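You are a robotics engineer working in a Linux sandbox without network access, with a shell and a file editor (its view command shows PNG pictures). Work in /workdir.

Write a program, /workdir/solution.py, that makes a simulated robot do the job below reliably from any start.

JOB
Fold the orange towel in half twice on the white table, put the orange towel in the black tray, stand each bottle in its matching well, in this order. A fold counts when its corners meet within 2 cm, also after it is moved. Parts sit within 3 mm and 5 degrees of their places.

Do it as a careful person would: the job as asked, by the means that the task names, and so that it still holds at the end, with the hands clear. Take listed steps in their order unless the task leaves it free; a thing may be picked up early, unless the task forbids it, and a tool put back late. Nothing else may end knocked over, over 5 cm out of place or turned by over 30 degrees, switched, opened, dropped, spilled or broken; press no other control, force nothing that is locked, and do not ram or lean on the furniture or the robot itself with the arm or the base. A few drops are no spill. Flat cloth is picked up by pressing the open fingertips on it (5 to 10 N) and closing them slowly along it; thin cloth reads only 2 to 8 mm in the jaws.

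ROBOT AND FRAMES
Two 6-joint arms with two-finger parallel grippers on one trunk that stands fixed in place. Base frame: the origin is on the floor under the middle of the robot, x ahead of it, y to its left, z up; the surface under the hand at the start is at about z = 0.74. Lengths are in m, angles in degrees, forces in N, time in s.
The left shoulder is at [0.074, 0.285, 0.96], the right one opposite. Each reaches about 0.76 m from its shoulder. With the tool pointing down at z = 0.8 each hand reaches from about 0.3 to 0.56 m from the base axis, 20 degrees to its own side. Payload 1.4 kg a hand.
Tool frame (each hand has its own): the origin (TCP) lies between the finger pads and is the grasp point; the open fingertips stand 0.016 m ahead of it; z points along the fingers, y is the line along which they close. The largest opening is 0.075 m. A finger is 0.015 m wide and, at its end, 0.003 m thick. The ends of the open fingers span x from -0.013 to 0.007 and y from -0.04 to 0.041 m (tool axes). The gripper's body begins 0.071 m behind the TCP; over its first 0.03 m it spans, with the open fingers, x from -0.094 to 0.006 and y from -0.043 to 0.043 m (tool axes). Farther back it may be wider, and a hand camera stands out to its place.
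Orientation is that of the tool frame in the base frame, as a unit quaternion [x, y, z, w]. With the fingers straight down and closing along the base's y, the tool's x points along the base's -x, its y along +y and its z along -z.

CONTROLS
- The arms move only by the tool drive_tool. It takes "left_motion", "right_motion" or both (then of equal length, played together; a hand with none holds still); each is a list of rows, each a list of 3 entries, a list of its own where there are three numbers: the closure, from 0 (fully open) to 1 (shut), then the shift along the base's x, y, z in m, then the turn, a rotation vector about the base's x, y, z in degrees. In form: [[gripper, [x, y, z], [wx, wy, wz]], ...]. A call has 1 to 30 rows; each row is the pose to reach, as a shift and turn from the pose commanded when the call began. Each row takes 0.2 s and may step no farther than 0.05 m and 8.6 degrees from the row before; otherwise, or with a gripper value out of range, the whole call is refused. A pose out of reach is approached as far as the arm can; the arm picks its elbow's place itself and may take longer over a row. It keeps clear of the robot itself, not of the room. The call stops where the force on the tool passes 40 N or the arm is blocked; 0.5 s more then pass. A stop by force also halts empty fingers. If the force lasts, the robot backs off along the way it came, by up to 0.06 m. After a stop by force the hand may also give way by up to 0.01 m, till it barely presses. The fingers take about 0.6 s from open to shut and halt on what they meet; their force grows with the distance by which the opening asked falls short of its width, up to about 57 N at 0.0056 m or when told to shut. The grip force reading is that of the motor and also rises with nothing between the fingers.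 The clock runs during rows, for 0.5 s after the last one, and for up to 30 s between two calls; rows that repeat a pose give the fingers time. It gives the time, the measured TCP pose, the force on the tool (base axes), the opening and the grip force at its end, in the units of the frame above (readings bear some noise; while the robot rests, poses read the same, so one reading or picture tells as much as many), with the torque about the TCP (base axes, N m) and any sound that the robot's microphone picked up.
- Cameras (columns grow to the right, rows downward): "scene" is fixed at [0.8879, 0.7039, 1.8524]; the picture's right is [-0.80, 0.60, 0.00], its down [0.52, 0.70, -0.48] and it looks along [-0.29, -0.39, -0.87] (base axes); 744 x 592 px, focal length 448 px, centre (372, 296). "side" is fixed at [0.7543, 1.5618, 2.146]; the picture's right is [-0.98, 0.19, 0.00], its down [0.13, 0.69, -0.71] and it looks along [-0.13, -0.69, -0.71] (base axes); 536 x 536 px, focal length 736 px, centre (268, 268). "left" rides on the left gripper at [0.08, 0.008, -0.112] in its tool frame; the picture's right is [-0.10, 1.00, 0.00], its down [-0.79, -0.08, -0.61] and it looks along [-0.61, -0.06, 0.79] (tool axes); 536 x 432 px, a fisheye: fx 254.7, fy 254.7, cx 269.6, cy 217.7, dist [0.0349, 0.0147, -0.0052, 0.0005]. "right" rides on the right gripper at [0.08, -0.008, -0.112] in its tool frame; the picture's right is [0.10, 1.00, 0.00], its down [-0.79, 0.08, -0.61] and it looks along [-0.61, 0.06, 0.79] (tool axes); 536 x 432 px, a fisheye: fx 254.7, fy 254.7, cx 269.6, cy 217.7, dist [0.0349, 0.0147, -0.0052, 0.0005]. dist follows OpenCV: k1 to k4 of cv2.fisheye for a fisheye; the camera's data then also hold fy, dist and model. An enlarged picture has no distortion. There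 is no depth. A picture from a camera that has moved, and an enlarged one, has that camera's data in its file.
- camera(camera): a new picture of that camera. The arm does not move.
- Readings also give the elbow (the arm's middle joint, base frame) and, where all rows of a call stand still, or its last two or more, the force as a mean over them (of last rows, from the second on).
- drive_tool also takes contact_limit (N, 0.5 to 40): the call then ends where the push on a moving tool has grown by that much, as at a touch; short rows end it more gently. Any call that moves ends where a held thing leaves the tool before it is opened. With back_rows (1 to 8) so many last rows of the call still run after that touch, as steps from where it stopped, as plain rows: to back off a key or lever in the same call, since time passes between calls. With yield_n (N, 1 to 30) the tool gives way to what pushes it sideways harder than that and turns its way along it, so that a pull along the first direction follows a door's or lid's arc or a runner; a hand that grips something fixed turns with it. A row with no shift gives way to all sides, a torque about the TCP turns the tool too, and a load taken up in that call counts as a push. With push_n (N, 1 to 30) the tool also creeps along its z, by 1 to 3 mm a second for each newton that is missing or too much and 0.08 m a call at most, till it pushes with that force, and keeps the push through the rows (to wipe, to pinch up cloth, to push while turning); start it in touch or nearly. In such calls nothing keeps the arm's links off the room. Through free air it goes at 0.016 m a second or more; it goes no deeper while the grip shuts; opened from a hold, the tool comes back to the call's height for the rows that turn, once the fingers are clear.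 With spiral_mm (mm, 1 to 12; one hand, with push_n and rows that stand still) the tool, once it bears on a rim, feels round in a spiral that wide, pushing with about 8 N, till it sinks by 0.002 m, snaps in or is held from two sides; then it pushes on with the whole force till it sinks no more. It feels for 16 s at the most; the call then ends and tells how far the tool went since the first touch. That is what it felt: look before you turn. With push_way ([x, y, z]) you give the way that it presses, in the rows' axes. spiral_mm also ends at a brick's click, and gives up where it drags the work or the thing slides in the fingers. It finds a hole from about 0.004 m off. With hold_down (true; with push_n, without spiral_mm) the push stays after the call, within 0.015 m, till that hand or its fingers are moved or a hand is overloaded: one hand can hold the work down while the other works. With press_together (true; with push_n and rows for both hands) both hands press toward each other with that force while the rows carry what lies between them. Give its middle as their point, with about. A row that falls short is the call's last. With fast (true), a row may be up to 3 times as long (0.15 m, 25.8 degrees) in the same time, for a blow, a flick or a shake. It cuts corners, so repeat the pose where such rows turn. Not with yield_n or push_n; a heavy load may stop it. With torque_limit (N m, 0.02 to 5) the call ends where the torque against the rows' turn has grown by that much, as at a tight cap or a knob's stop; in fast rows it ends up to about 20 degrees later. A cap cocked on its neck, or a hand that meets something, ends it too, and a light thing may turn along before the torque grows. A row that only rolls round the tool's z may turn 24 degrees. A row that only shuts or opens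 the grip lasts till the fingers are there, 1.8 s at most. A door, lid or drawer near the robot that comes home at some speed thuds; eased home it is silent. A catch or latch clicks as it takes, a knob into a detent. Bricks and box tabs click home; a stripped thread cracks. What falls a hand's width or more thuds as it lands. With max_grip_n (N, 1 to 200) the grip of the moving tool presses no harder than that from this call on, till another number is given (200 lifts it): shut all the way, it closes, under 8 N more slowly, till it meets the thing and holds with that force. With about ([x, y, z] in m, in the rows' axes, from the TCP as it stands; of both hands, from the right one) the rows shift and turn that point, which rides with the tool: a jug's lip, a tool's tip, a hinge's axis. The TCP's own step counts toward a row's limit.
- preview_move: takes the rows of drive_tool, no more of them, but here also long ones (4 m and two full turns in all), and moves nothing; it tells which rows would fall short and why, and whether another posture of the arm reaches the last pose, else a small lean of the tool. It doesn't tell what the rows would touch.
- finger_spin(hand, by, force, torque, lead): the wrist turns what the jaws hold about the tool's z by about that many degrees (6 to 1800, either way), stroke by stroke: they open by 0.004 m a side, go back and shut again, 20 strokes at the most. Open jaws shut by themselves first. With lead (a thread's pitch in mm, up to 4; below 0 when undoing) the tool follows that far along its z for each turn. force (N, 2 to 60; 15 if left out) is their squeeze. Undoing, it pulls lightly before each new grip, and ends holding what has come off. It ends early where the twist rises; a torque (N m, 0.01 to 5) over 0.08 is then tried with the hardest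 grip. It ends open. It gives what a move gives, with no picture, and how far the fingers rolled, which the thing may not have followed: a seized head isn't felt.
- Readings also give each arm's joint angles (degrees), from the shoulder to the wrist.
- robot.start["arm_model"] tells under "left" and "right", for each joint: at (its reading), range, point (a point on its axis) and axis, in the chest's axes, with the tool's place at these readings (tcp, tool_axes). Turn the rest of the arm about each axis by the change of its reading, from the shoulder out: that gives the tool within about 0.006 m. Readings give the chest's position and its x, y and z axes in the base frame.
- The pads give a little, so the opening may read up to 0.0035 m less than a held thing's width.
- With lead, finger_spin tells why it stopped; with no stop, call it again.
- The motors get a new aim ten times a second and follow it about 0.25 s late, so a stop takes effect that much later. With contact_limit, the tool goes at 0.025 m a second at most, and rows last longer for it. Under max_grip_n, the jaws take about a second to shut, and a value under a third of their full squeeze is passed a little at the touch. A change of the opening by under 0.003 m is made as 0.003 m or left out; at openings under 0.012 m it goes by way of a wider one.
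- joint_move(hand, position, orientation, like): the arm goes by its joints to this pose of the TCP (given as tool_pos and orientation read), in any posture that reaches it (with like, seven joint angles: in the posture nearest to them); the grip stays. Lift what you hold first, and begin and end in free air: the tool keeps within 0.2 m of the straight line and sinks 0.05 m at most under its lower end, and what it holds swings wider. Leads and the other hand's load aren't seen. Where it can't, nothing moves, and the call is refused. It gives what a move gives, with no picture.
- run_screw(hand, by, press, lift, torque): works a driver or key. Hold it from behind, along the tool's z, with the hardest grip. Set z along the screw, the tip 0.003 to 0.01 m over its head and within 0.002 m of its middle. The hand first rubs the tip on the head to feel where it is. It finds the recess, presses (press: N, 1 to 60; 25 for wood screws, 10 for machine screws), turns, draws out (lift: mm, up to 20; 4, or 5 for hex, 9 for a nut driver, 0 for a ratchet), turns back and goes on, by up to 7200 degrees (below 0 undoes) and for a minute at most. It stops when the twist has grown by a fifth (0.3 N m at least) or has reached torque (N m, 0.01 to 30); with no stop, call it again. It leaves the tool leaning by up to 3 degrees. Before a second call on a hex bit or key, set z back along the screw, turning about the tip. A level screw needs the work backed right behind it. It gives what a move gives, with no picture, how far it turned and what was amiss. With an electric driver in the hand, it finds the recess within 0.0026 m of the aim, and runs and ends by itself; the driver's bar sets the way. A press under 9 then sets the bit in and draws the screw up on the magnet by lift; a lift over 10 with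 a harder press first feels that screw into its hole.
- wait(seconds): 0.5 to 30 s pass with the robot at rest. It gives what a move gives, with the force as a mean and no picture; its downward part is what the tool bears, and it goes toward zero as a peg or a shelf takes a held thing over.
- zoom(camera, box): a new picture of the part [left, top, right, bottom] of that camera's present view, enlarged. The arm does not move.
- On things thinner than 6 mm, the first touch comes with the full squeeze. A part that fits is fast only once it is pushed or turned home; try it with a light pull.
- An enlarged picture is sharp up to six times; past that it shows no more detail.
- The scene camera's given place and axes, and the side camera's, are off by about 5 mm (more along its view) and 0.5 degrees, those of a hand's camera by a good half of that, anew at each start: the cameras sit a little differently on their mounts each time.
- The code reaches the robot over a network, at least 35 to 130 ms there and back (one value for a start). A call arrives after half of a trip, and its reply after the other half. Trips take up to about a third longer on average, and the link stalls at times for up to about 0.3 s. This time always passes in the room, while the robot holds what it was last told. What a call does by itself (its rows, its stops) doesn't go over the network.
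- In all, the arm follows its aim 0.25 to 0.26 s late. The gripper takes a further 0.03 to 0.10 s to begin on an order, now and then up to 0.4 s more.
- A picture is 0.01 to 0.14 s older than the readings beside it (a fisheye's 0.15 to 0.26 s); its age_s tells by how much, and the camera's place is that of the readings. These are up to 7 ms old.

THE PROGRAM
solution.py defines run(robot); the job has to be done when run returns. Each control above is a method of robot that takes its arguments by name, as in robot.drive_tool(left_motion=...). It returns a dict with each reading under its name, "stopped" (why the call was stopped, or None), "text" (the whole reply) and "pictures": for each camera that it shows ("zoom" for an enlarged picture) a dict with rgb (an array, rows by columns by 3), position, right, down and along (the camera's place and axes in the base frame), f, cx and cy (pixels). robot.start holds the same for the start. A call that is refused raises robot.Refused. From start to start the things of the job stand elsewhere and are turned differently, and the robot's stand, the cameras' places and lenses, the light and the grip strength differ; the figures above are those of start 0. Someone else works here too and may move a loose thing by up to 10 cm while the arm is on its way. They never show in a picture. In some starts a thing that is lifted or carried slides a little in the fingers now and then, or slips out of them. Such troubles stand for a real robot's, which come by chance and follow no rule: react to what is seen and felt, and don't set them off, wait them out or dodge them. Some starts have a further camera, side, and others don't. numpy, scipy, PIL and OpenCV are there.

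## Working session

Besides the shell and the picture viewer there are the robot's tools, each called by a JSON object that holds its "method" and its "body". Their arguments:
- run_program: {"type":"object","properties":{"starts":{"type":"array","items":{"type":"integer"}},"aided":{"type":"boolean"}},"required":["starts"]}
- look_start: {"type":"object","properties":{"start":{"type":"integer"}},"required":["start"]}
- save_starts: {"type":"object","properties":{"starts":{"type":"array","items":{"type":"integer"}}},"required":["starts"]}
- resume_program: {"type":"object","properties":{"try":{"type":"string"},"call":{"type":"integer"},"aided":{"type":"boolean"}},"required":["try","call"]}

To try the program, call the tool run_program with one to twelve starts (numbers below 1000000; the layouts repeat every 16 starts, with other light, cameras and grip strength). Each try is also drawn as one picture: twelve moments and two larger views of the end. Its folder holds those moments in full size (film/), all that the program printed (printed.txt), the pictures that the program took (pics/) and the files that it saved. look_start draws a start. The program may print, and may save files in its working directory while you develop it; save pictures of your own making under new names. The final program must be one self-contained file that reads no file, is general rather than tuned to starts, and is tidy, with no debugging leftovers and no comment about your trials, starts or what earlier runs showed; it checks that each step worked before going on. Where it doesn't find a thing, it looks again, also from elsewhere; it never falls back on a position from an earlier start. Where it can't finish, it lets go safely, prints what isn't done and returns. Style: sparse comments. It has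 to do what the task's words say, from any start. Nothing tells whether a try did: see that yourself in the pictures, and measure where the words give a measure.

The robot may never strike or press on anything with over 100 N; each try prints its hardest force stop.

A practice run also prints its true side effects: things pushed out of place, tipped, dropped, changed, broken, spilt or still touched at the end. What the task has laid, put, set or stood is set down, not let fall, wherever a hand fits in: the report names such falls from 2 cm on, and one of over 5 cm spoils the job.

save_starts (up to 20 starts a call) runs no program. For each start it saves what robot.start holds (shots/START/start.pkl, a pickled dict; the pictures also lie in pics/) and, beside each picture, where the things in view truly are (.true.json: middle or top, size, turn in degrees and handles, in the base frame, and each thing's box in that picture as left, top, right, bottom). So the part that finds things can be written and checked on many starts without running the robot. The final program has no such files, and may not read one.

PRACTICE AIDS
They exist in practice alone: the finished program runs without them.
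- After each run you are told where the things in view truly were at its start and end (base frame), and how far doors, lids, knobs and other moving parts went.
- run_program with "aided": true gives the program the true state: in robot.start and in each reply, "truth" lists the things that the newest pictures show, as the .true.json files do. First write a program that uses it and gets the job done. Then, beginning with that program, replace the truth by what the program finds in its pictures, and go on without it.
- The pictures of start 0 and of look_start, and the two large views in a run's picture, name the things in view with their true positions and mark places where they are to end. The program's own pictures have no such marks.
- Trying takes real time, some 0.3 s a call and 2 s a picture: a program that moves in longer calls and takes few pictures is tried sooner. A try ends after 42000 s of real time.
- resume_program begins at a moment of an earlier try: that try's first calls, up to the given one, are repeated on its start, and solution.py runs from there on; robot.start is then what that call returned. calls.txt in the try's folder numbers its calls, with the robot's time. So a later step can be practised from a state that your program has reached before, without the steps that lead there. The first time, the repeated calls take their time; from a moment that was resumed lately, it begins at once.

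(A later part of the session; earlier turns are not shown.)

```bash
cd /workdir && cat src/d_arm.py src/e_cloth.py
```

```text
class Kinematics:
    """Closed-form reach of one arm, with lengths taken from the arm model."""

    def __init__(self, model, chest):
        p, axes = np.array(model['point']), np.array(model['axis'])
        self.base, self.height = p[0][:2] + chest[:2], p[1][2] + chest[2]
        self.offset = dist(p[1][:2], p[0][:2])
        self.upper, self.fore = dist(p[3], p[1]), dist(p[4], p[3])
        self.kink = model['at'][3] - math.degrees(math.acos(unit(p[3] - p[1]) @ unit(p[4] - p[3])))
        centre = p[6] + axes[6] * ((p[5] - p[6]) @ axes[6])
        self.wrist = dist(centre, p[4])
        self.centre = np.array(model['tool_axes']) @ (centre - np.array(model['tcp']))

    def angles(self, pos, rot):
        """The six joints' angles for a pose, in radians, and how far the arm could still stretch."""
        w = pos + rot @ self.centre
        slew = math.atan2(w[1] - self.base[1], w[0] - self.base[0])
        c, s = math.cos(slew), math.sin(slew)
        x, y, z = (np.array([[c, s, 0], [-s, c, 0], [0, 0, 1]]) @ rot).T
        pitch = math.atan2(z[0], z[2]) % (2 * math.pi)
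        out = math.hypot(w[0] - self.base[0], w[1] - self.base[1]) - self.offset - self.wrist * math.sin(pitch)
        up = w[2] - self.height - self.wrist * math.cos(pitch)
        span = math.hypot(out, up)
        bend = math.acos(max(-1, min(1, (span ** 2 - self.upper ** 2 - self.fore ** 2) / (2 * self.upper * self.fore))))
        shoulder = math.atan2(out, up) - math.atan2(self.fore * math.sin(bend), self.upper + self.fore * math.cos(bend))
        roll = -math.atan2(*(v[0] * math.cos(pitch) - v[2] * math.sin(pitch) for v in (y, x)))
        side = -math.atan2(z[1], math.hypot(z[0], z[2]))
        return np.array([slew, shoulder, bend, pitch - shoulder - bend, side, roll]), self.upper + self.fore - span

    def pose(self, angles):
        links, slopes = np.array([self.upper, self.fore, self.wrist]), np.cumsum(angles[1:4])
        slew = cv2.Rodrigues(UP * angles[0])[0]
        rot = slew
        for axis in ([0, slopes[2], 0.0], [angles[4], 0, 0.0], [0.0, 0, angles[5]]):
            rot = rot @ cv2.Rodrigues(np.array(axis))[0]
        w = slew @ [self.offset + links @ np.sin(slopes), 0, self.height + links @ np.cos(slopes)]
        return w + [*self.base, 0] - rot @ self.centre, rot

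    def offset_pose(self, pos, rot, offsets):
        """The pose that results when the joints stand off by so much."""
        angles = self.angles(pos, rot)[0]
        moved, turned = self.pose(angles + offsets)
        return pos + moved - self.pose(angles)[0], turned

    def margin(self, pos, rot, offsets, most_roll):
        """Room left to the nearest limit, in degrees or, for the stretch, millimetres."""
        angles, stretch = self.angles(pos, rot)
        slew, shoulder, bend, wrist, side, roll = np.degrees(angles - offsets)
        return min(1000 * stretch, 170 - bend - self.kink, 88 - abs(wrist - self.kink), 88 - abs(side), most_roll - abs(roll),
                   118 - shoulder, shoulder + 60, 120 - abs(slew))


def between(a, b, t):
    """A pose between two; the hand turns about the vertical the way that faces away from the robot."""
    first, last = (Rot.from_matrix(pose[1] @ DOWN_POSE).as_euler('YXZ') for pose in (a, b))
    if angle(a[1], b[1]) < 60:
        rot = Rot.from_rotvec(Rot.from_matrix(b[1] @ a[1].T).as_rotvec() * t).as_matrix() @ a[1]
    else:
        rot = Rot.from_euler('YXZ', first + (last - first) * t).as_matrix() @ DOWN_POSE
    return a[0] + (b[0] - a[0]) * t, rot


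class Arm:
    """One arm: keeps the commanded pose, turns paths into rows and looks through the hand's camera."""

    def __init__(self, rig, hand):
        self.rig, self.hand = rig, hand
        start = rig.robot.start
        self.kin = Kinematics(start['arm_model'][hand], np.array(start['chest position']))
        self.white, self.floor = balance(start['pictures'][hand]['rgb']), TABLE
        self.offsets, self.mount, self.calibrated = np.zeros(6), np.zeros(3), 0.8
        self.aim, self.aim_rot, self.grip = self.pos, self.rot, closure(self.width)

    def true(self, pos, rot, sign=1):
        """A pose as read with the joints' offsets taken out or, with sign -1, the other way round."""
        return self.kin.offset_pose(pos, rot, sign * self.offsets)

    def correct(self, offsets):
        aim = self.true(self.aim, self.aim_rot, -1)
        self.offsets = offsets
        self.aim, self.aim_rot = self.true(*aim)

    def margin(self, pos, rot, most_roll=124):
        return self.kin.margin(pos, rot, self.offsets, most_roll)

    @property
    def read(self):
        last = self.rig.last
        return np.array(last[self.hand + '_tool_pos'], float), Rot.from_quat(last[self.hand + '_orientation']).as_matrix()

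    @property
    def pos(self):
        return self.true(*self.read)[0]

    @property
    def rot(self):
        return self.true(*self.read)[1]

    @property
    def width(self):
        return float(self.rig.last[self.hand + '_width'])

    @property
    def force(self):
        return np.array(self.rig.last[self.hand + '_contact_force'], float)

    @property
    def tips(self):
        return self.pos + self.rot @ TIPS

    @property
    def lowest(self):
        return self.tips[2] - np.abs(self.rot[2, :2]) @ [TIP_HALF, self.width / 2]

    def radial(self, point):
        return heading(point[:2] - self.kin.base)

    def eased(self, point, rot, need=16, about=TIPS):
        """The pose that puts a point of the tool here, leaned and rolled no more than the reach asks for."""
        best = (-1e9, None)
        for deg in sorted(range(-30, 80, 2), key=abs):
            lean = leaning(self.radial(point), deg) @ rot
            roll = math.degrees(self.kin.angles(point - lean @ about, lean)[0][5] - self.offsets[5])
            lean = lean @ turn(UP, np.clip(roll, -116, 116) - roll)
            pos = point - lean @ about
            best = max(best, (self.margin(pos, lean, 134) - 0.02 * abs(deg), (pos, lean)), key=lambda b: b[0])
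            if best[0] > need:
                break
        return best[1]

    def steps(self, path, step=0.04, count=None):
        """Poses one row apart along a path of (position, rotation)."""
        poses, a = [], (self.aim, self.aim_rot)
        for b in path:
            n = count or max(1, math.ceil(dist(a[0], b[0]) / step - 1e-6), math.ceil(angle(a[1], b[1]) / 7.4))
            while True:
                leg = [between(a, b, i / n) for i in range(n + 1)]
                if max(angle(u[1], v[1]) for u, v in zip(leg, leg[1:])) <= 7.5:
                    break
                n += 1
            poses, a = poses + leg[1:], b
        return poses

    def rows(self, poses):
        """The rows for these poses; the grip may be a list of closures, of which the last one stays."""
        origin, turned = self.true(self.aim, self.aim_rot, -1)
        grips = np.concatenate([np.atleast_1d(self.grip), np.full(len(poses), np.ravel(self.grip)[-1])])
        self.grip = float(grips[-1])
        return [[float(grip), (pos - origin).tolist(), Rot.from_matrix(rot @ turned.T).as_rotvec(degrees=True).tolist()]
                for grip, (pos, rot) in zip(grips, (self.true(*pose, -1) for pose in poses))]

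    def follow(self, path, step=0.04, **options):
        return self.rig.play({self: self.steps(path, step)}, **options)

    def shift(self, by, step=0.02, **options):
        return self.follow([(self.aim + by, self.aim_rot)], step, **options)

    def nudge(self, by, turned=np.eye(3), rise=0.02):
        """Corrects the pose by coming at it anew from above and from one side, so that the joints' friction always acts alike."""
        aim, rot = self.aim + by, turned @ self.aim_rot
        out = at(aim[:2] - self.kin.base, 0)
        aside = 0.01 * (np.cross(UP, out) - out)
        return self.follow([(aim + UP * rise + aside, rot), (aim + UP * rise * 0.6, rot), (aim, rot)], 0.012)

    def travel(self, pos, rot, width=None):
        """Goes to a pose by way of a height that is clear of all things."""
        if width is not None:
            self.grip = closure(width)
        a, b = (self.aim, self.aim_rot), (pos, rot)
        if dist(a[0][:2], b[0][:2]) > 0.03 or angle(a[1], b[1]) > 25:
            corners = [a] + [(at(p, max(p[2], TABLE + 0.17 + 0.06 * abs(r[2, 0]))), r) for p, r in (a, b)] + [b]
        else:
            corners = [a, b]
        path = []
        for u, v in zip(corners, corners[1:]):
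            n = math.ceil(max(dist(u[0], v[0]) / 0.04, angle(u[1], v[1]) / 6.5) - 1e-3)
            path += [self.eased(*between(u, v, (i + 1) / n), 10, np.zeros(3)) for i in range(n)]
        return self.follow(path[:-1] + [b], 0.044)

    def open(self, width, rows=2, **options):
        self.grip = closure(width)
        return self.rig.play({self: [(self.aim, self.aim_rot)] * rows}, **options)

    def shut_along(self, poses, lead, **options):
        """Shuts the fingers evenly along these poses; they are told to be shut some rows before the last."""
        self.grip = np.minimum(np.linspace(self.grip, 1 + (1 - self.grip) * lead / (len(poses) - lead), len(poses) + 1)[1:], 1)
        return self.rig.play({self: poses}, **options) or self.open(0, 5)

    def look(self):
        self.rig.wait()
        pic = self.rig.robot.camera(camera=self.hand)['pictures'][self.hand]
        view, (pos, rot) = View(pic, self.white), self.read
        view.pos, view.rot = self.pos + self.rot @ ((view.pos - pos) @ rot + self.mount), self.rot @ rot.T @ view.rot
        if self.width > MAX_OPEN - 0.002 and self.calibrated < 0.92:
            self.calibrate(view)
        hide_hand(view, self.pos, self.rot, self.width)
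        hide_plate(view)
        return view

    @staticmethod
    def coverage(points, pos, rot):
        """The share of these points that the camera sees past the fingers from a pose."""
        rays = unit((points - pos) @ rot - CAMERA)
        ahead = np.degrees(np.arctan2(-rays[:, 0], rays[:, 2]))
        return (ramp(ahead, -10, -4) * ramp(ahead, np.where(np.abs(rays[:, 1]) < 0.17, 48, 32), 26) * (np.abs(rays[:, 1]) < 0.7)).mean()

    def overlook(self, points):
        """Looks at these points from where the camera best takes them in."""
        middle, best = points.mean(0), (-1e9, None)
        for back, z, tilt, spin in itertools.product(np.arange(-0.06, 0.31, 0.03), np.arange(0.93, 1.14, 0.025),
                                                     range(0, 46, 5), (0, -30, 30)):
            out = self.radial(middle)
            pos, rot = at(middle[:2] - back * way(out), z), leaning(out, tilt) @ tool_rot(out + spin)
            if pos[0] < 0.2 or self.margin(pos, rot) < 12:
                continue
            eye = pos + rot @ CAMERA - middle
            slant = math.degrees(math.acos(unit(eye)[2]))
            score = self.coverage(points, pos, rot) - 0.003 * slant - 0.2 * np.linalg.norm(eye) - 0.0003 * abs(spin)
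            best = max(best, (score, (pos, rot)), key=lambda b: b[0])
        self.travel(*best[1], MAX_OPEN)
        return self.look()

    def vantages(self, points, count):
        """Poses that all have these points in view and differ as much as they can."""
        draws, poses = np.random.default_rng(0).uniform(-1, 1, (3000, 6)), []
        for x, y, z, spin, ahead, aside in draws:
            pos = at(points.mean(0)[:2] + [0.17 * x - 0.05, 0.28 * y], 1.01 + 0.08 * z)
            out = self.radial(pos)
            rot = leaning(out, 20 + 25 * ahead) @ leaning(out + 90, 25 * aside) @ tool_rot(out + 70 * spin)
            if pos[0] > 0.23 and self.margin(pos, rot) > 14:
                poses.append((self.coverage(points, pos, rot), pos, rot))
        poses = [pose[1:] for pose in sorted(poses, key=lambda pose: -pose[0])[:40]]
        angles = np.array([self.kin.angles(*pose)[0] for pose in poses]) * [1, 1, 1, 1, 1, 0.3]
        chosen = [0]
        while len(chosen) < count:
            chosen.append(np.linalg.norm(angles[:, None] - angles[chosen], axis=-1).min(1).argmax())
        return [poses[i] for i in chosen]

    def calibrate(self, view):
        """Measures how the camera sits on its mount from the outline of the open fingers."""
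        corners = np.array([[-0.0179, 0.0228], [0.0029, 0.0043], [0.0026, 0.0014], [-0.0067, 0.0013], [-0.032, 0.0062]])
        edge = np.concatenate([np.linspace(a, b, 4, endpoint=False) for a, b in zip(corners, corners[1:])])
        edge, pos, rot = at(edge + [0, MAX_OPEN / 2], 0.0185), self.pos, self.rot
        x, found = view.fit(lambda x: [(pos + (e + x) @ rot.T, 1) for e in (edge[::-1], edge * [1, -1, 1])], [0.004, 0.004, 0.005])
        if found > self.calibrated:
            self.mount, self.calibrated = self.mount - x, found
            view.pos = view.pos - rot @ x
            LOG('mount', self.hand, 1000 * self.mount, found)

    def park(self):
        side = math.copysign(1, self.kin.base[1])
        self.travel(*self.eased(np.array([0.28, 0.42 * side, 0.98]), tool_rot(20 * side)), MAX_OPEN)


class Rig:
    """Both arms and the latest readings."""

    def __init__(self, robot):
        self.robot, self.last = robot, robot.start
        self.left, self.right = Arm(self, 'left'), Arm(self, 'right')

    def play(self, plans, **options):
        """Runs poses on one or both arms; tells whether they got there."""
        n = max(len(poses) for poses in plans.values())
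        for i in range(0, n, 30):
            parts = {arm: (poses + poses[-1:] * n)[i:min(n, i + 30)] for arm, poses in plans.items()}
            self.last = self.robot.drive_tool(**options, **{arm.hand + '_motion': arm.rows(poses) for arm, poses in parts.items()})
            arrived, short = not self.last['stopped'], 'out of reach' in self.last['text']
            for arm, poses in parts.items():
                arm.aim, arm.aim_rot = poses[-1]
                astray = dist(arm.pos, arm.aim) > (0.012 if short else 0.045) or angle(arm.rot, arm.aim_rot) > (3 if short else 12)
                LOG('call', arm, astray)
                if astray or self.last['stopped']:
                    arm.aim, arm.aim_rot, arrived = arm.pos, arm.rot, False
            if not arrived:
                return False
        return True

    def together(self, paths, step=0.03, **options):
        """Moves both arms through paths of equally many legs, leg by leg in step."""
        plans, start = {arm: [] for arm in paths}, {arm: (arm.aim, arm.aim_rot) for arm in paths}
        for legs in zip(*paths.values()):
            n = max(len(arm.steps([leg], step)) for arm, leg in zip(paths, legs))
            for arm, leg in zip(paths, legs):
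                plans[arm] += arm.steps([leg], count=n)
                arm.aim, arm.aim_rot = leg
        for arm in paths:
            arm.aim, arm.aim_rot = start[arm]
        return self.play(plans, **options)

    def wait(self):
        self.last = self.robot.wait(seconds=0.5)


Corner = namedtuple('Corner', 'tip out clean opening')
DIAGONALS = {'NR': 225, 'NL': 135, 'FL': 45, 'FR': 315}
ONE_LAYER, TWO_LAYERS, ROLLED = np.array([[0.001, 0.005], [0.002, 0.008], [0.005, 0.01]])


class Shape:
    """The outline of the towel as it lies, running anticlockwise, and its corners."""
    STEP = 0.002

    def __init__(self, rim, hidden, area):
        self.rim, self.hidden, self.area = rim, hidden, area
        self.middle = (rim.min(0) + rim.max(0)) / 2
        self.corners = self._corners()

    @classmethod
    def find(cls, view, middle, half=0.42, z=TABLE + 0.005, table=None):
        cell = half / 220
        grid = at(lattice(middle[:2] - half, middle[:2] + half, cell), z)
        seen = (view.sample(view.clear, grid) > 0.5).astype(np.uint8)
        seen[[0, -1]], seen[:, [0, -1]] = 0, 0
        if table:
            seen[~table.holds(grid, -0.03)] = 0
        cloth = cv2.GaussianBlur(view.sample(view.tint('orange'), grid), (0, 0), 1.0) * seen > 0.5
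        rims = cv2.findContours(cloth.astype(np.uint8), cv2.RETR_EXTERNAL, cv2.CHAIN_APPROX_NONE)[0]
        rim = max(rims, key=cv2.contourArea, default=None)
        if rim is None or cv2.contourArea(rim) < 400:
            return None
        cols, rows = rim[::-1, 0].T
        points, hidden = grid[rows, cols, :2], cv2.erode(seen, np.ones((5, 5), np.uint8))[rows, cols] == 0
        points = (np.roll(points, 1, 0) + points + np.roll(points, -1, 0)) / 3
        run = np.concatenate([[0], np.cumsum(np.linalg.norm(np.diff(points, axis=0), axis=1))])
        even = np.stack([np.interp(np.arange(0, run[-1], cls.STEP), run, c) for c in (*points.T, hidden)], -1)
        return cls(even[:, :2], even[:, 2] > 0, cv2.contourArea(rim) * cell ** 2)

    def _corners(self):
        n = len(self.rim)
        back, ahead = (unit(np.roll(self.rim, k, 0) - self.rim) for k in (10, -10))
        bend = np.degrees(np.arctan2(back[:, 1] * ahead[:, 0] - back[:, 0] * ahead[:, 1], (back * ahead).sum(1))) % 360
        corners = []
        for i in np.flatnonzero((bend < 150) & (bend <= np.min([np.roll(bend, k) for k in range(-10, 11)], 0))):
            if self.hidden[np.arange(i - 6, i + 7) % n].any():
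                continue
            arms, rough = [], 0.0
            for side in (-1, 1):
                index = (i + side * np.arange(3, 26)) % n
                points = self.rim[index[~self.hidden[index]]]
                arms.append(unit(points[len(points) // 2:].mean(0) - points[:len(points) // 2].mean(0)))
                rough = max(rough, np.abs((points - points.mean(0)) @ [-arms[-1][1], arms[-1][0]]).max())
            opening = (heading(arms[0]) - heading(arms[1])) % 360
            clean = ramp(abs(opening - 88), 32, 10) * ramp(rough, 0.005, 0.0018)
            corners.append(Corner(self.rim[i], -way(heading(arms[1]) + opening / 2), float(clean), opening))
        return [corner for corner in corners if corner.opening < 160]

    def nearest(self, point):
        return self.rim[np.linalg.norm(self.rim - point, axis=1).argmin()]

    def masked(self, point):
        return (np.linalg.norm(self.rim[self.hidden] - point, axis=1) < 0.05).any()

    def extreme(self, out):
        """The part of the outline that lies farthest in one direction, as a corner."""
        reach = np.where(self.hidden, -9, self.rim @ out)
        return Corner(self.rim[reach > reach.max() - 0.003].mean(0), out, 0.0, 170.0)

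    def corner(self, toward):
        """What serves best as the corner that points about this way."""
        out = way(toward)
        return max(self.corners + [self.extreme(out)],
                   key=lambda c: c.clean + 0.4 * ramp(c.opening, 150, 100) + 0.8 * c.out @ out + 10 * c.tip @ out)

    def quad(self):
        return {name: self.corner(out) for name, out in DIAGONALS.items()}

    def neighbour(self, name, steps):
        """The tip of the corner that comes so many steps after this one."""
        names = list(DIAGONALS)
        return self.quad[names[names.index(name) + steps - 4]].tip

    def lack(self, name, steps):
        return SIDE * (1, 2 ** 0.5)[steps == 2] - dist(self.quad[name].tip, self.neighbour(name, steps))

    @property
    def flat(self):
        """Whether it shows four square corners a full side apart, with straight edges between them."""
        corners = list(self.quad.values())
        return all(a.clean > 0.25 and abs(dist(a.tip, b.tip) - SIDE) < 0.033 and self.strays(b.tip, a.tip) < 0.017
                   for a, b in zip(corners, corners[1:] + corners[:1]))

    def oblong(self):
        """The corners of the least rectangle round it, near right, near left, far left, far right, and how full that is."""
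        middle, size, spin = cv2.minAreaRect(self.rim.astype(np.float32))
        box = cv2.boxPoints((middle, size, spin)).astype(float)
        return np.array([box[(box @ way(out)).argmax()] for out in (225, 135, 45, 315)]), self.area / (size[0] * size[1])

    def strays(self, a, b):
        """How far the outline departs from the straight line, on its way from one point to another."""
        i, j = (np.linalg.norm(self.rim - p, axis=1).argmin() for p in (a, b))
        index = np.arange(i, i + (j - i) % len(self.rim) + 1) % len(self.rim)
        return np.abs((self.rim[index] - a) @ way(heading(b - a) + 90))[~self.hidden[index]].max(initial=0)


def tip_near(view, guess, out, z, radius, band=1.0):
    """The outermost bit of towel around a point, or None where the towel does not end there; z gives its lower and upper face."""
    grid = lattice(guess - radius, guess + radius, 0.001)
    around = (np.linalg.norm(grid - guess, axis=-1) < radius) & (np.abs((grid - guess) @ [-out[1], out[0]]) < band)
    cloth = np.all([view.sample(view.tint('orange'), at(grid, level)) > 0.5 for level in z], 0) & around
    count, labels, stats, _ = cv2.connectedComponentsWithStats(cv2.morphologyEx(cloth.astype(np.uint8), cv2.MORPH_OPEN, np.ones((3, 3), np.uint8)))
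    if count < 2 or stats[1:, cv2.CC_STAT_AREA].max() < 30:
        return None
    points = grid[labels == 1 + stats[1:, cv2.CC_STAT_AREA].argmax()]
    reach = points @ out
    tip = points[reach > reach.max() - 0.0012].mean(0)
    return tip if dist(tip, guess) < radius - 0.004 and view.sample(view.clear, at([tip + 0.004 * out], z[1]))[0] > 0.5 else None


def edge_near(view, guess, out, z, radius):
    """Where the towel ends on the line through a point."""
    seen = tip_near(view, guess, out, z, radius, 0.004)
    return None if seen is None else guess + out * ((seen - guess) @ out)


def corner_near(view, guess, out, z, radius):
    """Where the outermost edges of a corner would meet, whichever layer they belong to."""
    guess = tip_near(view, guess, out, z, radius)
    if guess is None:
        return None
    sides = way(heading(out) + np.array([45, -45]))
    edges = [edge_near(view, guess - 0.022 * other, side, z, 0.025) for side, other in (sides, sides[::-1])]
    return guess + sum(side * ((edge - guess) @ side) for side, edge in zip(sides, edges) if edge is not None)


def grip_rot(arm, point, yaw, slack=(0,), bank=np.eye(3), least=-20):
    """A turn of the hand that reaches the table here and closes about across yaw, or None."""
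    best = (-1e9, None)
    for off, tilt in itertools.product(slack, range(least, 43, 4)):
        rot = bank @ tool_rot(yaw + off, tilt)
        margin = min(arm.margin(at(point, z) - rot @ TIPS, rot) for z in (TABLE - 0.012, TABLE + 0.05))
        score = min(margin, 25) - 0.1 * abs(tilt) - 0.1 * abs(wrap(off, 180)) - 0.01 * abs(wrap(yaw + off - arm.radial(point)))
        best = max(best, (score, rot, margin), key=lambda b: b[0])
    return best[1] if best[2] > 14 else None


def pinch(arm, corner, offset, rot, width, locate, within=0.003, faces=ONE_LAYER):
    """Presses the open fingertips down at an offset from a corner of the towel and shuts them along the table.

    Gives the corner and where the fingers met. The corner is measured anew close by, unless it is too ragged for that (locate is None).
    """
    if rot is None:
        raise Setback('the towel is out of reach')
    drop = abs(rot[2, 1]) * width / 2
    pose = lambda xy, z: (at(xy, z + drop + abs(rot[2, 0]) * TIP_HALF) - rot @ TIPS, rot)
    hover = corner.tip + offset - 0.015 * rot[:2, 0]
    arm.travel(*arm.eased(at(hover, TABLE + 0.1), rot), width)
    arm.follow([arm.eased(at(hover, TABLE + 0.05 + drop), rot, 12)], 0.03)
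    view = arm.look()
    seen = locate and locate(view, corner.tip, corner.out, arm.floor + faces, 0.045)
    tip = corner.tip if seen is None else seen
    beyond, *inside = view.sample(view.tint('orange'), at(tip - corner.out * np.array([[-0.035], [0.02], [0.04], [0.06]]), TABLE))
    if max(inside) < 0.5 or locate and beyond > 0.5:
        raise Setback('the towel is not where it was')
    LOG('hover', arm.hand, 1000 * (tip - corner.tip))
    give = float(np.clip(0.06 * dist(tip, arm.kin.base) ** 2, 0.005, 0.012))
    aim, deep = tip + offset + (arm.aim - arm.pos)[:2], np.clip(arm.floor, TABLE - 0.003, TABLE + 0.003) - give - 0.001
    for attempt in range(4):
        arm.follow([pose(aim, deep + 0.04)], 0.02)
        arm.follow([pose(aim, deep)], 0.008)
        view = locate and arm.look()
        if abs(arm.lowest - TABLE) > 0.025:
            raise Setback('the hand did not get down to the table')
        arm.floor = arm.lowest
        seen = locate and locate(view, tip, corner.out, arm.floor + faces, 0.03)
        tip = tip if seen is None else seen
        miss = tip + offset - arm.tips[:2]
        LOG('touch', arm.hand, 'floor', arm.floor, 'miss', 1000 * miss, seen is None, rig_force(arm))
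        if attempt == 3 or np.linalg.norm(miss) < within and arm.floor - deep > give / 2:
            break
        aim, deep = aim + miss, min(arm.floor - give, TABLE)
        arm.shift(UP * (arm.floor + 0.025 - deep))
    wanted = 8 if drop < 0.003 else 3
    if arm.force[2] > wanted + 5:
        deep = max(deep, arm.floor - max(0.003, (arm.floor - deep) * (wanted + 3) / arm.force[2]))
    for _ in range(3):
        if arm.force[2] > wanted:
            break
        deep, before = deep - 0.004, arm.floor
        arm.follow([pose(aim, deep)])
        arm.floor = arm.lowest
        if before - arm.floor < 0.0015:
            break
    shut = arm.shut_along([pose(aim, deep - drop * ramp(row, 0.5, 10)) for row in range(1, 14)], 3, max_grip_n=40)
    grip = arm.tips[:2]
    LOG('shut', arm.hand, 1000 * (arm.tips - at(tip + offset, arm.floor)), rig_force(arm))
    arm.follow([pose(aim, arm.floor + 0.025 - drop)], 0.02)
    LOG('held', arm.hand, arm.width)
    if not shut or arm.width < 0.001:
        raise Setback('the fingers did not catch the towel')
    return tip, grip


def scoop(arm, corner, offset, rot, width, locate, faces):
    """A pinch with a banked hand, tried up to three times, each a little otherwise."""
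    if rot is None:
        raise Setback('the towel is out of reach')
    closing = rot[:2, 1] * math.copysign(1, rot[:2, 1] @ offset)
    for left, deeper, bank in ((2, 0, 0), (1, 0.003, -2), (0, 0, 2)):
        try:
            return pinch(arm, corner, offset + deeper * closing, leaning(heading(closing), bank) @ rot, width, locate, faces=faces)
        except Setback as setback:
            LOG('setback', setback)
            let_go(arm)
            if not left:
                raise


def let_go(arm, width=0.04, back=np.zeros(2)):
    arm.open(width, max_grip_n=200)
    arm.shift(at(back, 0.015))
    arm.travel(*arm.eased(at(arm.tips, TABLE + 0.12), arm.aim_rot))
```

```bash
cd /workdir && cat src/g_bottles.py; grep -B3 "crooked" runs/124_start*/log.txt runs/110_start*/log.txt | grep oblong | cut -c1-140
```

```text
TILTS = np.arange(-180, 180, 5)
YAWS = np.arange(0, 360, 10)
HOLDS = np.array([[tool_rot(yaw, tilt) for yaw in YAWS] for tilt in TILTS])
LYING = at(way(np.arange(0, 360, 15)), 0)
ROOMY, TIGHT = 0.016, 0.003
PLAY = 0.009

Grasp = namedtuple('Grasp', 'room height hold')


def hand_points(width):
    """Points on the fingers, the gripper's body and the camera, in the tool's frame."""
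    points = [[x, side * (width / 2 + y), 0.016 - 0.087 * t] for t in np.linspace(0, 1, 9) for side in (-1, 1)
              for x in np.linspace(0.007, -0.009 - 0.07 * t, 2 + round(6 * t)) for y in (0, 0.004 + 0.016 * t)]
    points += itertools.product(np.linspace(-0.094, 0.006, 6), np.linspace(-0.05, 0.05, 6), [-0.071])
    points += itertools.product((-0.1, -0.05, 0.0), (-0.05, 0, 0.05), (-0.11, -0.16))
    points += itertools.product((0.06, 0.08, 0.1), (-0.028, -0.008, 0.012), (-0.096, -0.13))
    return np.array(points + [[0.03, 0, -0.12]])


class Stand:
    """All the ways in which the hand can hold a bottle at one place: below the shoulder or, far off, by the cap."""

    def __init__(self, job, bottle, flattest=180):
        arm, self.bottle, self.gaps = job.arm, bottle, {}
        body = max(0.053, bottle.height - 0.045)
        self.heights = np.where((TILTS > 62) & bottle.upright, bottle.height - CAP_HEIGHT / 2, body)
        rots, places = bottle.frame @ HOLDS, bottle.grip(self.heights[:, None, None]) + np.zeros((len(YAWS), 3))
        out = way(arm.radial(bottle.foot))
        reach = np.full(rots.shape[:2], -99.0)
        for i, j in np.argwhere((rots[..., 2, 2] < -0.15) & (np.abs(rots[..., 2, 1]) < 0.3) & (np.abs(TILTS) <= flattest)[:, None]):
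            reach[i, j] = min(arm.margin(places[i, j] + UP * rise, rots[i, j]) for rise in (0, 0.055))
        self.able = reach > min(8, reach.max() - 12)
        rots, places = rots[self.able], places[self.able]
        self.points = places[:, None] + hand_points(2 * (bottle.radius + PLAY)) @ rots.swapaxes(-1, -2)
        eyes = places + UP * 0.03 + rots @ CAMERA
        self.sight = np.linspace(eyes, bottle.foot + UP * 0.025 + 0.02 * at(unit(eyes - bottle.foot), 0), 14, axis=1)
        self.free = np.min([job.floor_gap(self.points).min(-1) + 0.006, plate_gap(self.points).min(-1) - 0.01,
                            0.008 + plate_gap(self.sight).min(-1), (reach[self.able] - 8).clip(0) / 700], 0).clip(max=ROOMY)
        self.strain = 0.001 * (np.linalg.norm(rots[:, :2, 2] - 0.25 * out, axis=1) + 0.5 * (1 + unit(rots[:, :2, 0]) @ out)) + 0.02 * np.abs(rots[:, 2, 1])

    def rooms(self, others):
        for other in others:
            if other not in self.gaps:
                self.gaps[other] = np.minimum(other.gap(self.points).min(-1), 0.01 + 0.4 * other.gap(self.sight).min(-1).clip(0))
        rooms = np.full(self.able.shape, -1.0)
        rooms[self.able] = np.min([self.free] + [self.gaps[other] for other in others], 0) - self.strain
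        return rooms

    def grasp(self, others, tilt=None):
        rooms = self.rooms(others)
        i = rooms.max(1).argmax() if tilt is None else tilt
        return Grasp(rooms[i].max(), self.heights[i], self.bottle.frame @ HOLDS[i, rooms[i].argmax()])


def transfer(start, goal, others):
    """The room and the best two grasps, of one tilt to the bottle, that take it from one stand to another."""
    rooms = [stand.rooms(others).max(1) for stand in (start, goal)]
    tilt = (np.minimum(*rooms) + 0.1 * sum(rooms) - (start.heights != goal.heights)).argmax()
    return min(room[tilt] for room in rooms), start.grasp(others, tilt), goal.grasp(others, tilt)


class BottleJob:
    """Stands each bottle in the well of its colour, with the right arm."""

    def __init__(self, rig, tray, table):
        self.rig, self.arm, self.table, self.tray, self.near = rig, rig.right, table, tray, tray
        self.bottles, self.seated, self.held, self.surveys, self.tried = {}, set(), None, 0, []

    def home(self, colour):
        return Bottle(colour, self.near.well(colour) - UP * WELL_DEPTH)

    def others(self, colour):
        return [self.home(name) if name in self.seated else bottle for name, bottle in self.bottles.items() if name != colour]

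    def floor_gap(self, points):
        """Height of points over the table, the tray and the towel in it."""
        local = (at(points, 0) - self.tray.middle) @ self.tray.rot[:, :2]
        tray, towel = self.tray.gap(points), (np.abs(local - [0, BAY]) - 0.1).max(-1)
        height = points[..., 2] - TABLE
        return np.min([height, np.maximum(tray, height - RIM), np.maximum(towel, height - self.pile)], 0)

    @property
    def pile(self):
        """How high the towel stands; a bottle that has fallen on it shows how low it is there."""
        return min([0.05] + [b.point(b.height / 2)[2] - b.radius - TABLE for name, b in self.bottles.items()
                             if name not in self.seated and self.tray.gap(b.foot) < 0])

    def screen(self, view, colour):
        """Hides what stands in front of a bottle or, while it is not yet found, might be taken for it."""
        view = view.anew()
        for other in self.others(colour):
            if colour not in self.bottles or dist(other.foot, view.pos) < dist(self.bottles[colour].foot, view.pos):
                view.hide(other.hull(view), 0.004)
        return view

    def spot(self, view, colour, places, axes=(UP,), expected=False):
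        """The bottle of this colour at one of these places, and how well it fits the picture."""
        view, best = self.screen(view, colour), (0.6 if expected else 0.85 if colour == 'white' else 0.75, None)
        for score, bottle in itertools.islice(Bottle(colour).search(view, places, axes), 5):
            if score < 0.9 or best[0] > 0.93:
                break
            loose = not bottle.upright or self.tray.gap(bottle.foot) < 0
            found = [bottle.refine(view, spread, lean * (8 if loose else 1)) for spread, lean in ((0.008, 0.02), (0.003, 0.01))][-1]
            LOG('spot', colour, bottle.upright, score, found, bottle.shows(view), bottle)
            best = max(best, (found - 0.5 * ramp(bottle.shows(view), 0.7, 0.25) - 0.04 * loose, bottle), key=lambda fit: fit[0])
        return best

    def inspect(self):
        """Looks at the tray anew and tells which bottles stand in their wells."""
        view = self.arm.overlook(at(self.tray.middle[:2] + box_rim(TRAY_HALF, 3), TABLE + RIM))
        seen = Tray.find(view, self.tray.colours)
        if seen is None:
            self.tray = find_tray(self.arm, self.tray)
            view = self.arm.look()
            seen = Tray.find(view, self.tray.colours) or self.tray
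        self.near, self.seated, self.bottles = seen, set(), {}
        for colour in sorted(SIZES, key=lambda name: dist(seen.well(name), view.pos)):
            bottle, screened = self.home(colour), self.screen(view, colour)
            found = bottle.refine(screened, 0.003, 0.02, WELL_DEPTH)
            LOG('inspect', colour, found, bottle.shows(screened, WELL_DEPTH), 1000 * (bottle.foot - self.home(colour).foot))
            if found > 0.78 and bottle.shows(screened, WELL_DEPTH) > 0.55 and dist(bottle.foot, self.home(colour).foot) < 0.01:
                self.seated.add(colour)
                self.bottles[colour] = bottle
        self.near = self.tray = Tray(at(seen.middle, TABLE + RIM), heading(seen.rot[:, 0]), seen.colours)

    def survey(self):
        """Looks over the table till it has seen all the bottles, standing or lying."""
        self.inspect()
        places = at(lattice(self.table.low - 0.015, self.table.high - [0, 0.28], 0.008), TABLE).reshape(-1, 3)
        places[self.tray.gap(places) < 0, 2] += 0.022
        shifts = [[0.02, -0.27], [0.25, -0.2], [0, -0.03], [-0.06, -0.3], [0.27, 0.03], [0.15, -0.32], [0.05, 0.25], [0.3, 0.25]]
        for shift in shifts[self.surveys % 2:] + shifts[:self.surveys % 2]:
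            missing = [colour for colour in SIZES if colour not in self.bottles]
            if not missing:
                break
            middle = self.tray.middle[:2] + shift
            view = self.arm.overlook(at(middle + box_rim(np.array([0.16, 0.14]), 2), TABLE + 0.05))
            around = places[np.linalg.norm(places[:, :2] - middle, axis=1) < 0.4]
            for colour in missing:
                fit = self.spot(view, colour, around)
                if fit[0] < 0.93:
                    fit = max(fit, self.spot(view, colour, around[::2], LYING), key=lambda fit: fit[0])
                if fit[1]:
                    self.bottles[colour] = fit[1].settled(self.tray.gap(fit[1].foot) < 0.05)
        self.surveys += 1

    def plan(self):
        """The bottle to move next, its two grasps and where it goes; the order is the one that leaves most room."""
        todo = [colour for colour in self.bottles if colour not in self.seated]
        starts = {colour: Stand(self, self.bottles[colour]) for colour in todo}
        goals = {colour: Stand(self, self.home(colour), 45) for colour in todo}
        standing = [b for b in self.others(None) if b.colour in self.seated]

        @functools.cache
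        def best(left):
            options = [(0.0, None)] if not left else []
            for colour in sorted(left):
                others = standing + [(starts if name in left else goals)[name].bottle for name in todo if name != colour]
                direct = transfer(starts[colour], goals[colour], others)[0]
                relayed = min(starts[colour].grasp(others).room, goals[colour].grasp(others).room) - 0.005
                cost = (ROOMY - max(direct, relayed)) ** 2 + 0.001 * len(left) * max(0, self.tried.count(colour) - 2)
                options.append((cost + best(left - {colour})[0], (colour, direct >= relayed)))
            return min(options, key=lambda option: option[0])

        colour, direct = best(frozenset(todo))[1]
        others, self.tried = self.others(colour), self.tried + [colour]
        goal = goals[colour] if direct else self.layby(starts[colour], goals[colour], others)
        room, pick, place = transfer(starts[colour], goal, others)
        if room < -0.005:
            raise Setback(f'there is no room to move the {colour} bottle')
        return colour, pick, place, goal.bottle, direct

    def free_places(self, colour, near, out, count):
        """Free places on the table about so far from the shoulder, the nearest first."""
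        places = at(lattice(self.tray.middle[:2] - [0.2, 0.4], self.tray.middle[:2] + [0.4, 0.4], 0.03), TABLE).reshape(-1, 3)
        gap = np.min([self.tray.gap(places), places[:, 0] - 0.2] + [other.gap(places) for other in self.others(colour)], 0)
        off = np.abs(np.linalg.norm(places[:, :2] - self.arm.kin.base, axis=1) - out)
        score = np.minimum(gap, 0.1) - 0.3 * off - 0.05 * np.linalg.norm(places - near, axis=1) + self.table.holds(places, 0.07)
        return places[np.argsort(-score)[:count]]

    def layby(self, start, goal, others):
        """A place to put a bottle down and take it anew, where one grasp can't bring it to its well."""
        bottle = start.bottle
        places = np.concatenate([self.free_places(bottle.colour, bottle.foot, out, 2) for out in (0.36, 0.45, 0.53)])
        stands = [Stand(self, Bottle(bottle.colour, place)) for place in places]
        room, stand = max(((min(transfer(start, s, others)[0], transfer(s, goal, others)[0] + 0.004), s) for s in stands), key=lambda r: r[0])
        if room > TIGHT or bottle.upright:
            return stand
        axes = [at(way(self.arm.radial(places[2]) + off), 0) for off in (135, 180, 225)]
        stands = [Stand(self, Bottle(bottle.colour, place + UP * bottle.radius - axis * bottle.height / 2, axis))
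                  for place in places[:4] for axis in axes]
        return max(stands, key=lambda s: min(transfer(start, s, others)[0], transfer(s, stand, others)[0] + 0.004))

    def pick(self, colour, grasp):
        """Looks for a bottle from close by, straddles it and grips it."""
        arm, bottle = self.arm, self.bottles[colour]
        hover = max(bottle.point(bottle.height)[2] - bottle.grip(grasp.height)[2], bottle.radius) + 0.035
        above = bottle.grip(grasp.height) + UP * hover - 0.04 * at(grasp.hold[:, 2], 0)
        arm.travel(*arm.eased(above, grasp.hold, 8, np.zeros(3)), 2 * (bottle.radius + PLAY))
        view = arm.look()
        for other in [bottle] + [b for b in self.others(colour) if b.colour not in self.seated and dist(b.foot, bottle.foot) < 0.12]:
            under = other.point(other.height / 2 * (not other.upright)) - UP * other.radius * (not other.upright)
            seen = self.spot(view, other.colour, under + at(lattice((-0.035, -0.035), (0.036, 0.036), 0.005), 0), [other.axis], True)[1]
            if other is bottle and (seen is None or seen.axis @ bottle.axis < 0.97):
                raise Setback(f'the {colour} bottle is not where it was')
            self.bottles[other.colour] = seen or other
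        LOG('hover', colour, 1000 * (self.bottles[colour].foot - bottle.foot), self.bottles[colour].axis, 1000 * (arm.aim - arm.pos))
        rot = swing(bottle.axis, self.bottles[colour].settled(True).axis) @ grasp.hold
        bottle = self.bottles[colour]
        if min([1] + [o.gap(bottle.grip(grasp.height) + hand_points(arm.width) @ rot.T).min() for o in self.others(colour)]) < min(grasp.room - 0.008, 0):
            raise Setback(f'another bottle is in the way of the {colour} one')
        arm.nudge(bottle.grip(grasp.height) - arm.pos, rot @ arm.aim_rot.T, hover)
        for attempt in range(3):
            found = bottle.refine(self.screen(arm.look().anew(True), colour), 0.005, 0.01 if bottle.upright else 0.04)
            miss = bottle.grip(grasp.height) - arm.pos
            LOG('straddle', found, 1000 * miss, bottle.axis)
            if found < 0.55:
                raise Setback(f'the {colour} bottle is not between the fingers')
            if attempt == 2 or np.linalg.norm(miss[:2]) < 0.0025 and abs(miss[2]) < 0.004:
                break
            arm.nudge(miss)
        self.held = Bottle(colour, (bottle.foot - arm.pos) @ arm.rot * [1, 0, 1], unit(bottle.axis @ arm.rot * [1, 0, 1]))
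        del self.bottles[colour]
        arm.open(0.0, max_grip_n=30)
        self.check()

    def check(self):
        if self.arm.width < 0.018 or 'left the tool' in str(self.rig.last['stopped']):
            colour, self.held = self.held.colour, None
            raise Setback(f'the {colour} bottle left the fingers')

    def in_hand(self):
        return Bottle(self.held.colour, self.arm.pos + self.arm.rot @ self.held.foot, self.arm.rot @ self.held.axis)

    def regard(self, view, doubt=0.7):
        """Measures anew how the bottle sits in the fingers, where it may have slid."""
        view, bottle = view.anew(True), self.in_hand()
        for other in self.others(bottle.colour):
            if dist(other.foot, view.pos) < dist(bottle.foot, view.pos):
                view.hide(other.hull(view), 0.01)
        found = bottle.refine_held(view, self.arm.pos, self.arm.rot, 1.3)
        if found < doubt:
            slid = self.in_hand()
            better = [slid.refine_held(view, self.arm.pos, self.arm.rot, slack) for slack in (8, 4, 1.5)][-1]
            found, bottle = max((found + 0.06, bottle), (better, slid), key=lambda fit: fit[0])
        foot, axis = (bottle.foot - self.arm.pos) @ self.arm.rot, bottle.axis @ self.arm.rot
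        LOG('regard', found, 1000 * (foot - self.held.foot), np.degrees(axis - self.held.axis))
        self.held = Bottle(bottle.colour, foot, axis)

    def holding(self, foot, rot, axis=UP):
        """The pose, turned about like rot, that holds the bottle along an axis with its foot here."""
        rot = swing(rot @ self.held.axis, axis) @ rot
        return foot - rot @ self.held.foot, rot

    def carry(self, end):
        """Takes the bottle to a pose of the hand, no higher over the table than the things on the way ask for."""
        arm, held, others = self.arm, self.held, self.others(self.held.colour)
        upright = self.in_hand().upright and (end[1] @ held.axis)[2] > 0.9
        rim = np.array([np.cross(held.axis, [0, 1, 0]), [0, 1, 0]]) * held.radius
        body = np.concatenate([held.point(z) + way(np.arange(0, 360, 30)) @ rim for z in (0, 0.035, 0.07)] + [[held.point(held.height)]])
        hull, lifts = np.concatenate([body, hand_points(arm.width)]), np.arange(0, 0.14, 0.02)
        joints = [arm.kin.angles(*pose)[0] for pose in ((arm.aim, arm.aim_rot), end)]

        def route(via):
            stops = np.array([arm.aim[:2], via, end[0][:2]])
            run = np.cumsum([0, dist(stops[0], via), dist(via, stops[2]) + 1e-6])
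            shares = np.linspace(0, 1, 3 + int(max(run[-1] / 0.02, angle(arm.aim_rot, end[1]) / 6)))
            rots = [arm.kin.pose(joints[0] + (joints[1] - joints[0]) * t)[1] for t in shares]
            rots = np.array([self.holding(UP, rot)[1] for rot in rots] if upright else rots)
            places = at(np.stack([np.interp(shares * run[-1], run, c) for c in stops.T], -1), 0)
            points = places[:, None] + hull @ rots.swapaxes(-1, -2)
            ground = TABLE + 0.018 + (self.pile + 0.015) * ramp(self.tray.gap(points), 0.06, 0.02)
            places[:, 2] = (ground - points[..., 2]).max(1)
            tried = points + UP * (places[:, 2:, None] + lifts[:, None, None, None])
            blocked = np.min([np.ones(tried.shape[:2])] + [other.gap(tried).min(-1) for other in others], 0)
            need = (blocked < np.minimum(0.013, blocked[0, [0, -1]].min() - 0.001).clip(0.004)).sum(0).clip(max=len(lifts) - 1)
            need = np.max([np.pad(need, 1)[k:k + len(need)] for k in range(3)], 0)
            places[:, 2] += lifts[need]
            return run[-1] + 3 * lifts[need].sum() + plate_gap(points + UP * places[:, 2:, None]).clip(max=0).sum() * -9, list(zip(places, rots))

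        vias = [p[:2] + far * way(out) for p in (arm.aim, end[0]) for far in (0.06, 0.12) for out in range(0, 360, 45)]
        vias = [via for via in vias if self.table.holds(via, 0.03) and via[0] > 0.22 and 0.25 < dist(via, arm.kin.base) < 0.6]
        cost, poses = min(map(route, vias + [(arm.aim + end[0])[:2] / 2]), key=lambda r: r[0])
        LOG('route', cost, len(poses), max(pos[2] for pos, _ in poses) - arm.aim[2])
        poses = [arm.eased(*pose, 5, np.zeros(3)) for pose in [(at(arm.aim, max(poses[0][0][2], arm.aim[2])), arm.aim_rot)] + poses[1:]]
        arrived = arm.follow(poses + [end], 0.025)
        self.check()
        if not arrived:
            raise Setback('the arm was stopped')

    def landmarks(self, view):
        """The lines of the tray and those of the bottles in its wells, as far as they are in sight."""
        view, lines = view.anew(), []
        for bottle in sorted(self.others(self.held.colour), key=lambda bottle: dist(bottle.foot, view.pos)):
            if bottle.colour in self.seated:
                lines += view.uncovered(bottle.outline(view, bottle.foot, self.near.rot[:, 2], WELL_DEPTH))
            view.hide(bottle.hull(view), 0.006)
        return view.uncovered(self.near.rings() + self.near.sides(view)), lines

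    def sight(self, reach=0.0):
        """Finds the held bottle and its well in one picture; gives the step from its foot to the well's mouth."""
        colour, tray, view = self.held.colour, self.near, self.arm.look()
        self.regard(view, 0.9 if reach else 0.7)
        view.hide(self.in_hand().hull(view), 0.006)
        if reach:
            tray.shift_to(view, reach, [self.home(name) for name in self.seated])
        rough = tray.refine(view, sum(self.landmarks(view), []), 0.004, 0.01)
        lines, bottles = self.landmarks(view)
        found = tray.refine(view, lines + bottles * (sum(len(points) for points, _ in lines) < 70), 0.002, 0.01)
        step = tray.well(colour) - self.in_hand().foot
        LOG('sight', (rough, found, sum(len(points) for points, _ in lines)), 1000 * step, np.degrees(tray.rot[:2, 2] - self.in_hand().axis[:2]), self.tray.colours.index(colour), colour)
        if max(rough, found) < 0.5:
            raise Setback('the wells are not where they were')
        return step

    def lower(self, most):
        """Lowers the bottle in short steps, by no more than this, till something bears it; tells how far it went."""
        arm, start, bears, slow = self.arm, self.arm.pos, self.arm.force[2], False
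        for _ in range(12):
            before = arm.pos
            arm.shift(np.clip(0.5 * at(start - before, 0), -0.001, 0.001) * (start[2] - before[2] < 0.012) - UP * 0.007, 0.004)
            LOG('lower', 1000 * (arm.pos - start), arm.force)
            self.check()
            push, again, slow = arm.force[2] - bears, slow, before[2] - arm.pos[2] < 0.003
            if start[2] - arm.pos[2] > most or push > 6 or slow and (again or push > 2.5):
                break
        return start[2] - arm.pos[2]

    def insert(self, rot):
        """Brings the bottle over its well by sight and lowers it in."""
        arm, colour = self.arm, self.held.colour
        self.near = copy.copy(self.tray)
        self.carry(self.holding(self.near.well(colour) + [0, -0.035, 0.052], rot))
        for _ in range(4):
            self.sight(0.03)
            pos, turned = self.holding(self.near.well(colour) + UP * 0.014, arm.rot)
            arm.nudge(pos - arm.pos, turned @ arm.rot.T)
            step = self.sight()
            for _ in range(3):
                if np.linalg.norm(step[:2]) > 0.0015:
                    arm.nudge(at(step, step[2] + 0.014 - np.clip(step[2] + 0.014, -0.006, 0.004)))
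                    step = self.sight()
            hover = arm.aim
            sunk = self.lower(WELL_DEPTH - step[2]) + step[2]
            LOG('sunk', sunk)
            if sunk > 0.015:
                return
            arm.follow([(hover + [0, aside, 0.026], arm.aim_rot) for aside in (0, -0.035)], 0.01)
            self.check()
        raise Setback(f'the {colour} bottle would not go into its well')

    def set_down(self, goal, rot):
        arm = self.arm
        self.carry(self.holding(goal.foot + UP * 0.02, rot, goal.axis))
        self.regard(arm.look(), 0.9)
        pos, turned = self.holding(goal.foot + UP * 0.015, arm.rot, goal.axis)
        arm.nudge(pos - arm.pos, turned @ arm.rot.T, 0.01)
        self.lower(0.035)

    def release(self):
        arm, self.held = self.arm, None
        arm.open(max(arm.width + 2 * PLAY, 0.055), max_grip_n=200)
        arm.follow([arm.eased(arm.aim + UP * rise, arm.aim_rot, 8, np.zeros(3)) for rise in (0.02, 0.04, 0.06, 0.085)], 0.02)

    def move_next(self):
        colour, pick, place, goal, direct = self.plan()
        LOG('plan', colour, direct, pick.room, place.room, [(heading(-g.hold[:, 0]), math.degrees(math.acos(-g.hold[2, 2]))) for g in (pick, place)], goal.foot, goal.axis)
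        self.pick(colour, pick)
        if direct:
            self.insert(place.hold)
            self.seated.add(colour)
        else:
            self.set_down(goal, place.hold)
        self.bottles[colour], self.near = goal, self.tray
        self.release()

    def put_aside(self):
        """Frees the hand after a setback, setting down what it still holds."""
        self.near = self.tray
        for out in (0.45, 0.4, 0.5):
            if self.held:
                bottle = self.in_hand()
                axis = UP if bottle.upright else unit(at(bottle.axis, 0))
                place = self.free_places(bottle.colour, bottle.foot, out, 1)[0]
                rot = turn(UP, (self.arm.radial(place) - self.arm.radial(bottle.foot)) * bottle.upright) @ self.arm.rot
                with contextlib.suppress(Setback):
                    self.set_down(Bottle(bottle.colour, place + UP * bottle.radius * (not bottle.upright), axis), rot)
                    break
        self.release()

    def stand_all(self):
        """Gives the colours of the bottles that are not in their wells at the end."""
        for _ in range(8):
            try:
                self.survey()
                if len(self.seated) == len(SIZES):
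                    break
                for _ in range(12):
                    if len(self.seated) < len(self.bottles):
                        self.move_next()
            except Setback as setback:
                LOG('setback', setback)
                self.put_aside()
        return [colour for colour in SIZES if colour not in self.seated]

runs/124_start21/log.txt-[300 p62] oblong (0.1916 0.4004) 0.8936 83.7629
```

```bash
cd /workdir && grep -n -B14 -A6 "crooked" runs/124_start21/log.txt | cut -c1-200; grep -h oblong runs/124_start*/log.txt runs/110_start*/log.txt | awk '{print $4,$5,$6}' | tr -d '()' | awk '{ if ($2>0.3) {printf "%s %s %s; ", $1,$2,$3} }'
```

```text
102-   raw [[357, 385, 754], [362, 26, 757], [414, 35, 751], [426, 387, 745]]
103-[280 p57] snap (414 35 751) (-52 -9 6) (426 387 745) (-69 -2 9)
104-   raw [[425, 380, 754], [416, 28, 759], [415, 32, 750], [423, 389, 743]]
105-[283 p58] snap (415 32 750) (1 -4 9) (423 389 743) (2 -9 11)
106-[285 p58] stage fold_along
107-[291 p60] shape 0.5312 0.0000 (((425 381) (424 29) (423 33) (422 389)) 0.5200)
108-[291 p60] oblong (0.1950 0.3717) 0.9341 92.2787
109-   raw [[425, 381, 752], [424, 29, 758], [423, 33, 747], [422, 389, 743]]
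110-[292 p61] snap (423 33 747) (1 -4 11) (422 389 743) (3 -8 9)
111-[294 p61] press [ 0.1 -0.4  5. ] (1.5000 -1.5000 6.3000)
112-[300 p62] shape 0.5378 0.0000 (((390 239) (711 195) (707 194) (382 239)) 0.5000)
113-[300 p62] oblong (0.1916 0.4004) 0.8936 83.7629
114-   raw [[390, 239, 751], [711, 195, 758], [707, 194, 747], [382, 239, 743]]
115-[301 p63] snap (382 239 743) (8 0 8) (707 194 747) (4 1 11)
116:[301 p63] setback the fold came out crooked
117-[308 p63] call left astray [ 0.5 -0.4 61.1] 0.3000 left hand out of reach, approached as far as the arm can: row 5 (row 5: the arm would meet the robot's body; short by 0.023 m and 0.0 degrees)
118-[309 p63] stage fold_across
119-[312 p64] shape 0.5225 0.0000 (((390 239) (711 195) (707 194) (382 239)) 0.5000)
120-[312 p64] pull 0.0000 NL [0.3978 0.2263] 1.0000 [0.33   0.5419]
121-[312 p64] pull 0.0000 hoist [0.369  0.0536] 0.0000 [0.31   0.0319]
122-[316 p65] hover left [0. 0.]
0.1824 0.3679 0.9441; 0.1827 0.3674 0.9253; 0.1833 0.3723 0.9531; 0.1830 0.3686 0.9318; 0.1937 0.3672 0.9228; 0.1819 0.3651 0.9391; 0.1860 0.3674 0.9332; 0.1850 0.3663 0.9342; 0.1950 0.3717 0.9341; 0.1916 0.4004 0.8936; 0.1868 0.3751 0.9539; 0.1911 0.3965 0.9231; 0.1834 0.3681 0.9533; 0.1794 0.3629 0.9560; 0.1829 0.3688 0.9447; 0.1838 0.3686 0.9214; 0.1818 0.3689 0.9445; 0.1802 0.3654 0.9362; 0.1801 0.3686 0.9525; 0.1815 0.3715 0.9413; 0.1836 0.3734 0.9317; 0.1830 0.3665 0.9230; 0.1797 0.3658 0.9673; 0.1802 0.3640 0.9487; 0.1809 0.3645 0.9455; 0.1812 0.3667 0.9423; 0.1818 0.3755 0.9425; 0.1856 0.3826 0.9184; 0.1857 0.3615 0.9475; 0.1802 0.3670 0.9414; 0.1853 0.3718 0.9439; 0.1814 0.3685 0.9318; 0.1927 0.3685 0.9162; 0.1803 0.3658 0.9405; 0.1862 0.3628 0.9281; 0.1795 0.3723 0.9260; 0.1798 0.3630 0.9620; 0.1775 0.3659 0.9592; 0.1819 0.3634 0.9631; 0.1796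 0.3686 0.9444; 0.1808 0.3627 0.9580; 0.1795 0.3646 0.9532; 0.1917 0.3705 0.9222; 0.1814 0.3646 0.9465; 0.1801 0.3720 0.9417; 0.1776 0.3702 0.9466; 0.1824 0.3741 0.9358; 0.1834 0.3683 0.9274; 
```

```bash
cd /workdir && cat dev/p.py | head -30; python3 dev/p.py 3 420 124:21 61-63
```

```text
# p.py cols width RUN:START n n a-b ... : montage of pictures by ordinal
exec(open('/workdir/dev/off.py').read())
ims=[]
for a in sys.argv[3:]:
    if ':' in a: P,name=pics(a),a; continue
    r=[int(v) for v in a.split('-')]
    for n in range(r[0],min(r[-1]+1,len(P))):
        im=np.ascontiguousarray(cv2.imread(P[n])[...,::-1]); w=int(sys.argv[2])
        im=cv2.resize(im,(w,im.shape[0]*w//im.shape[1]),interpolation=cv2.INTER_AREA)
        cv2.putText(im,f'{name} p{n}',(3,14),0,.5,(0,255,255),1); ims.append(im)
save(ims,int(sys.argv[1]))
```

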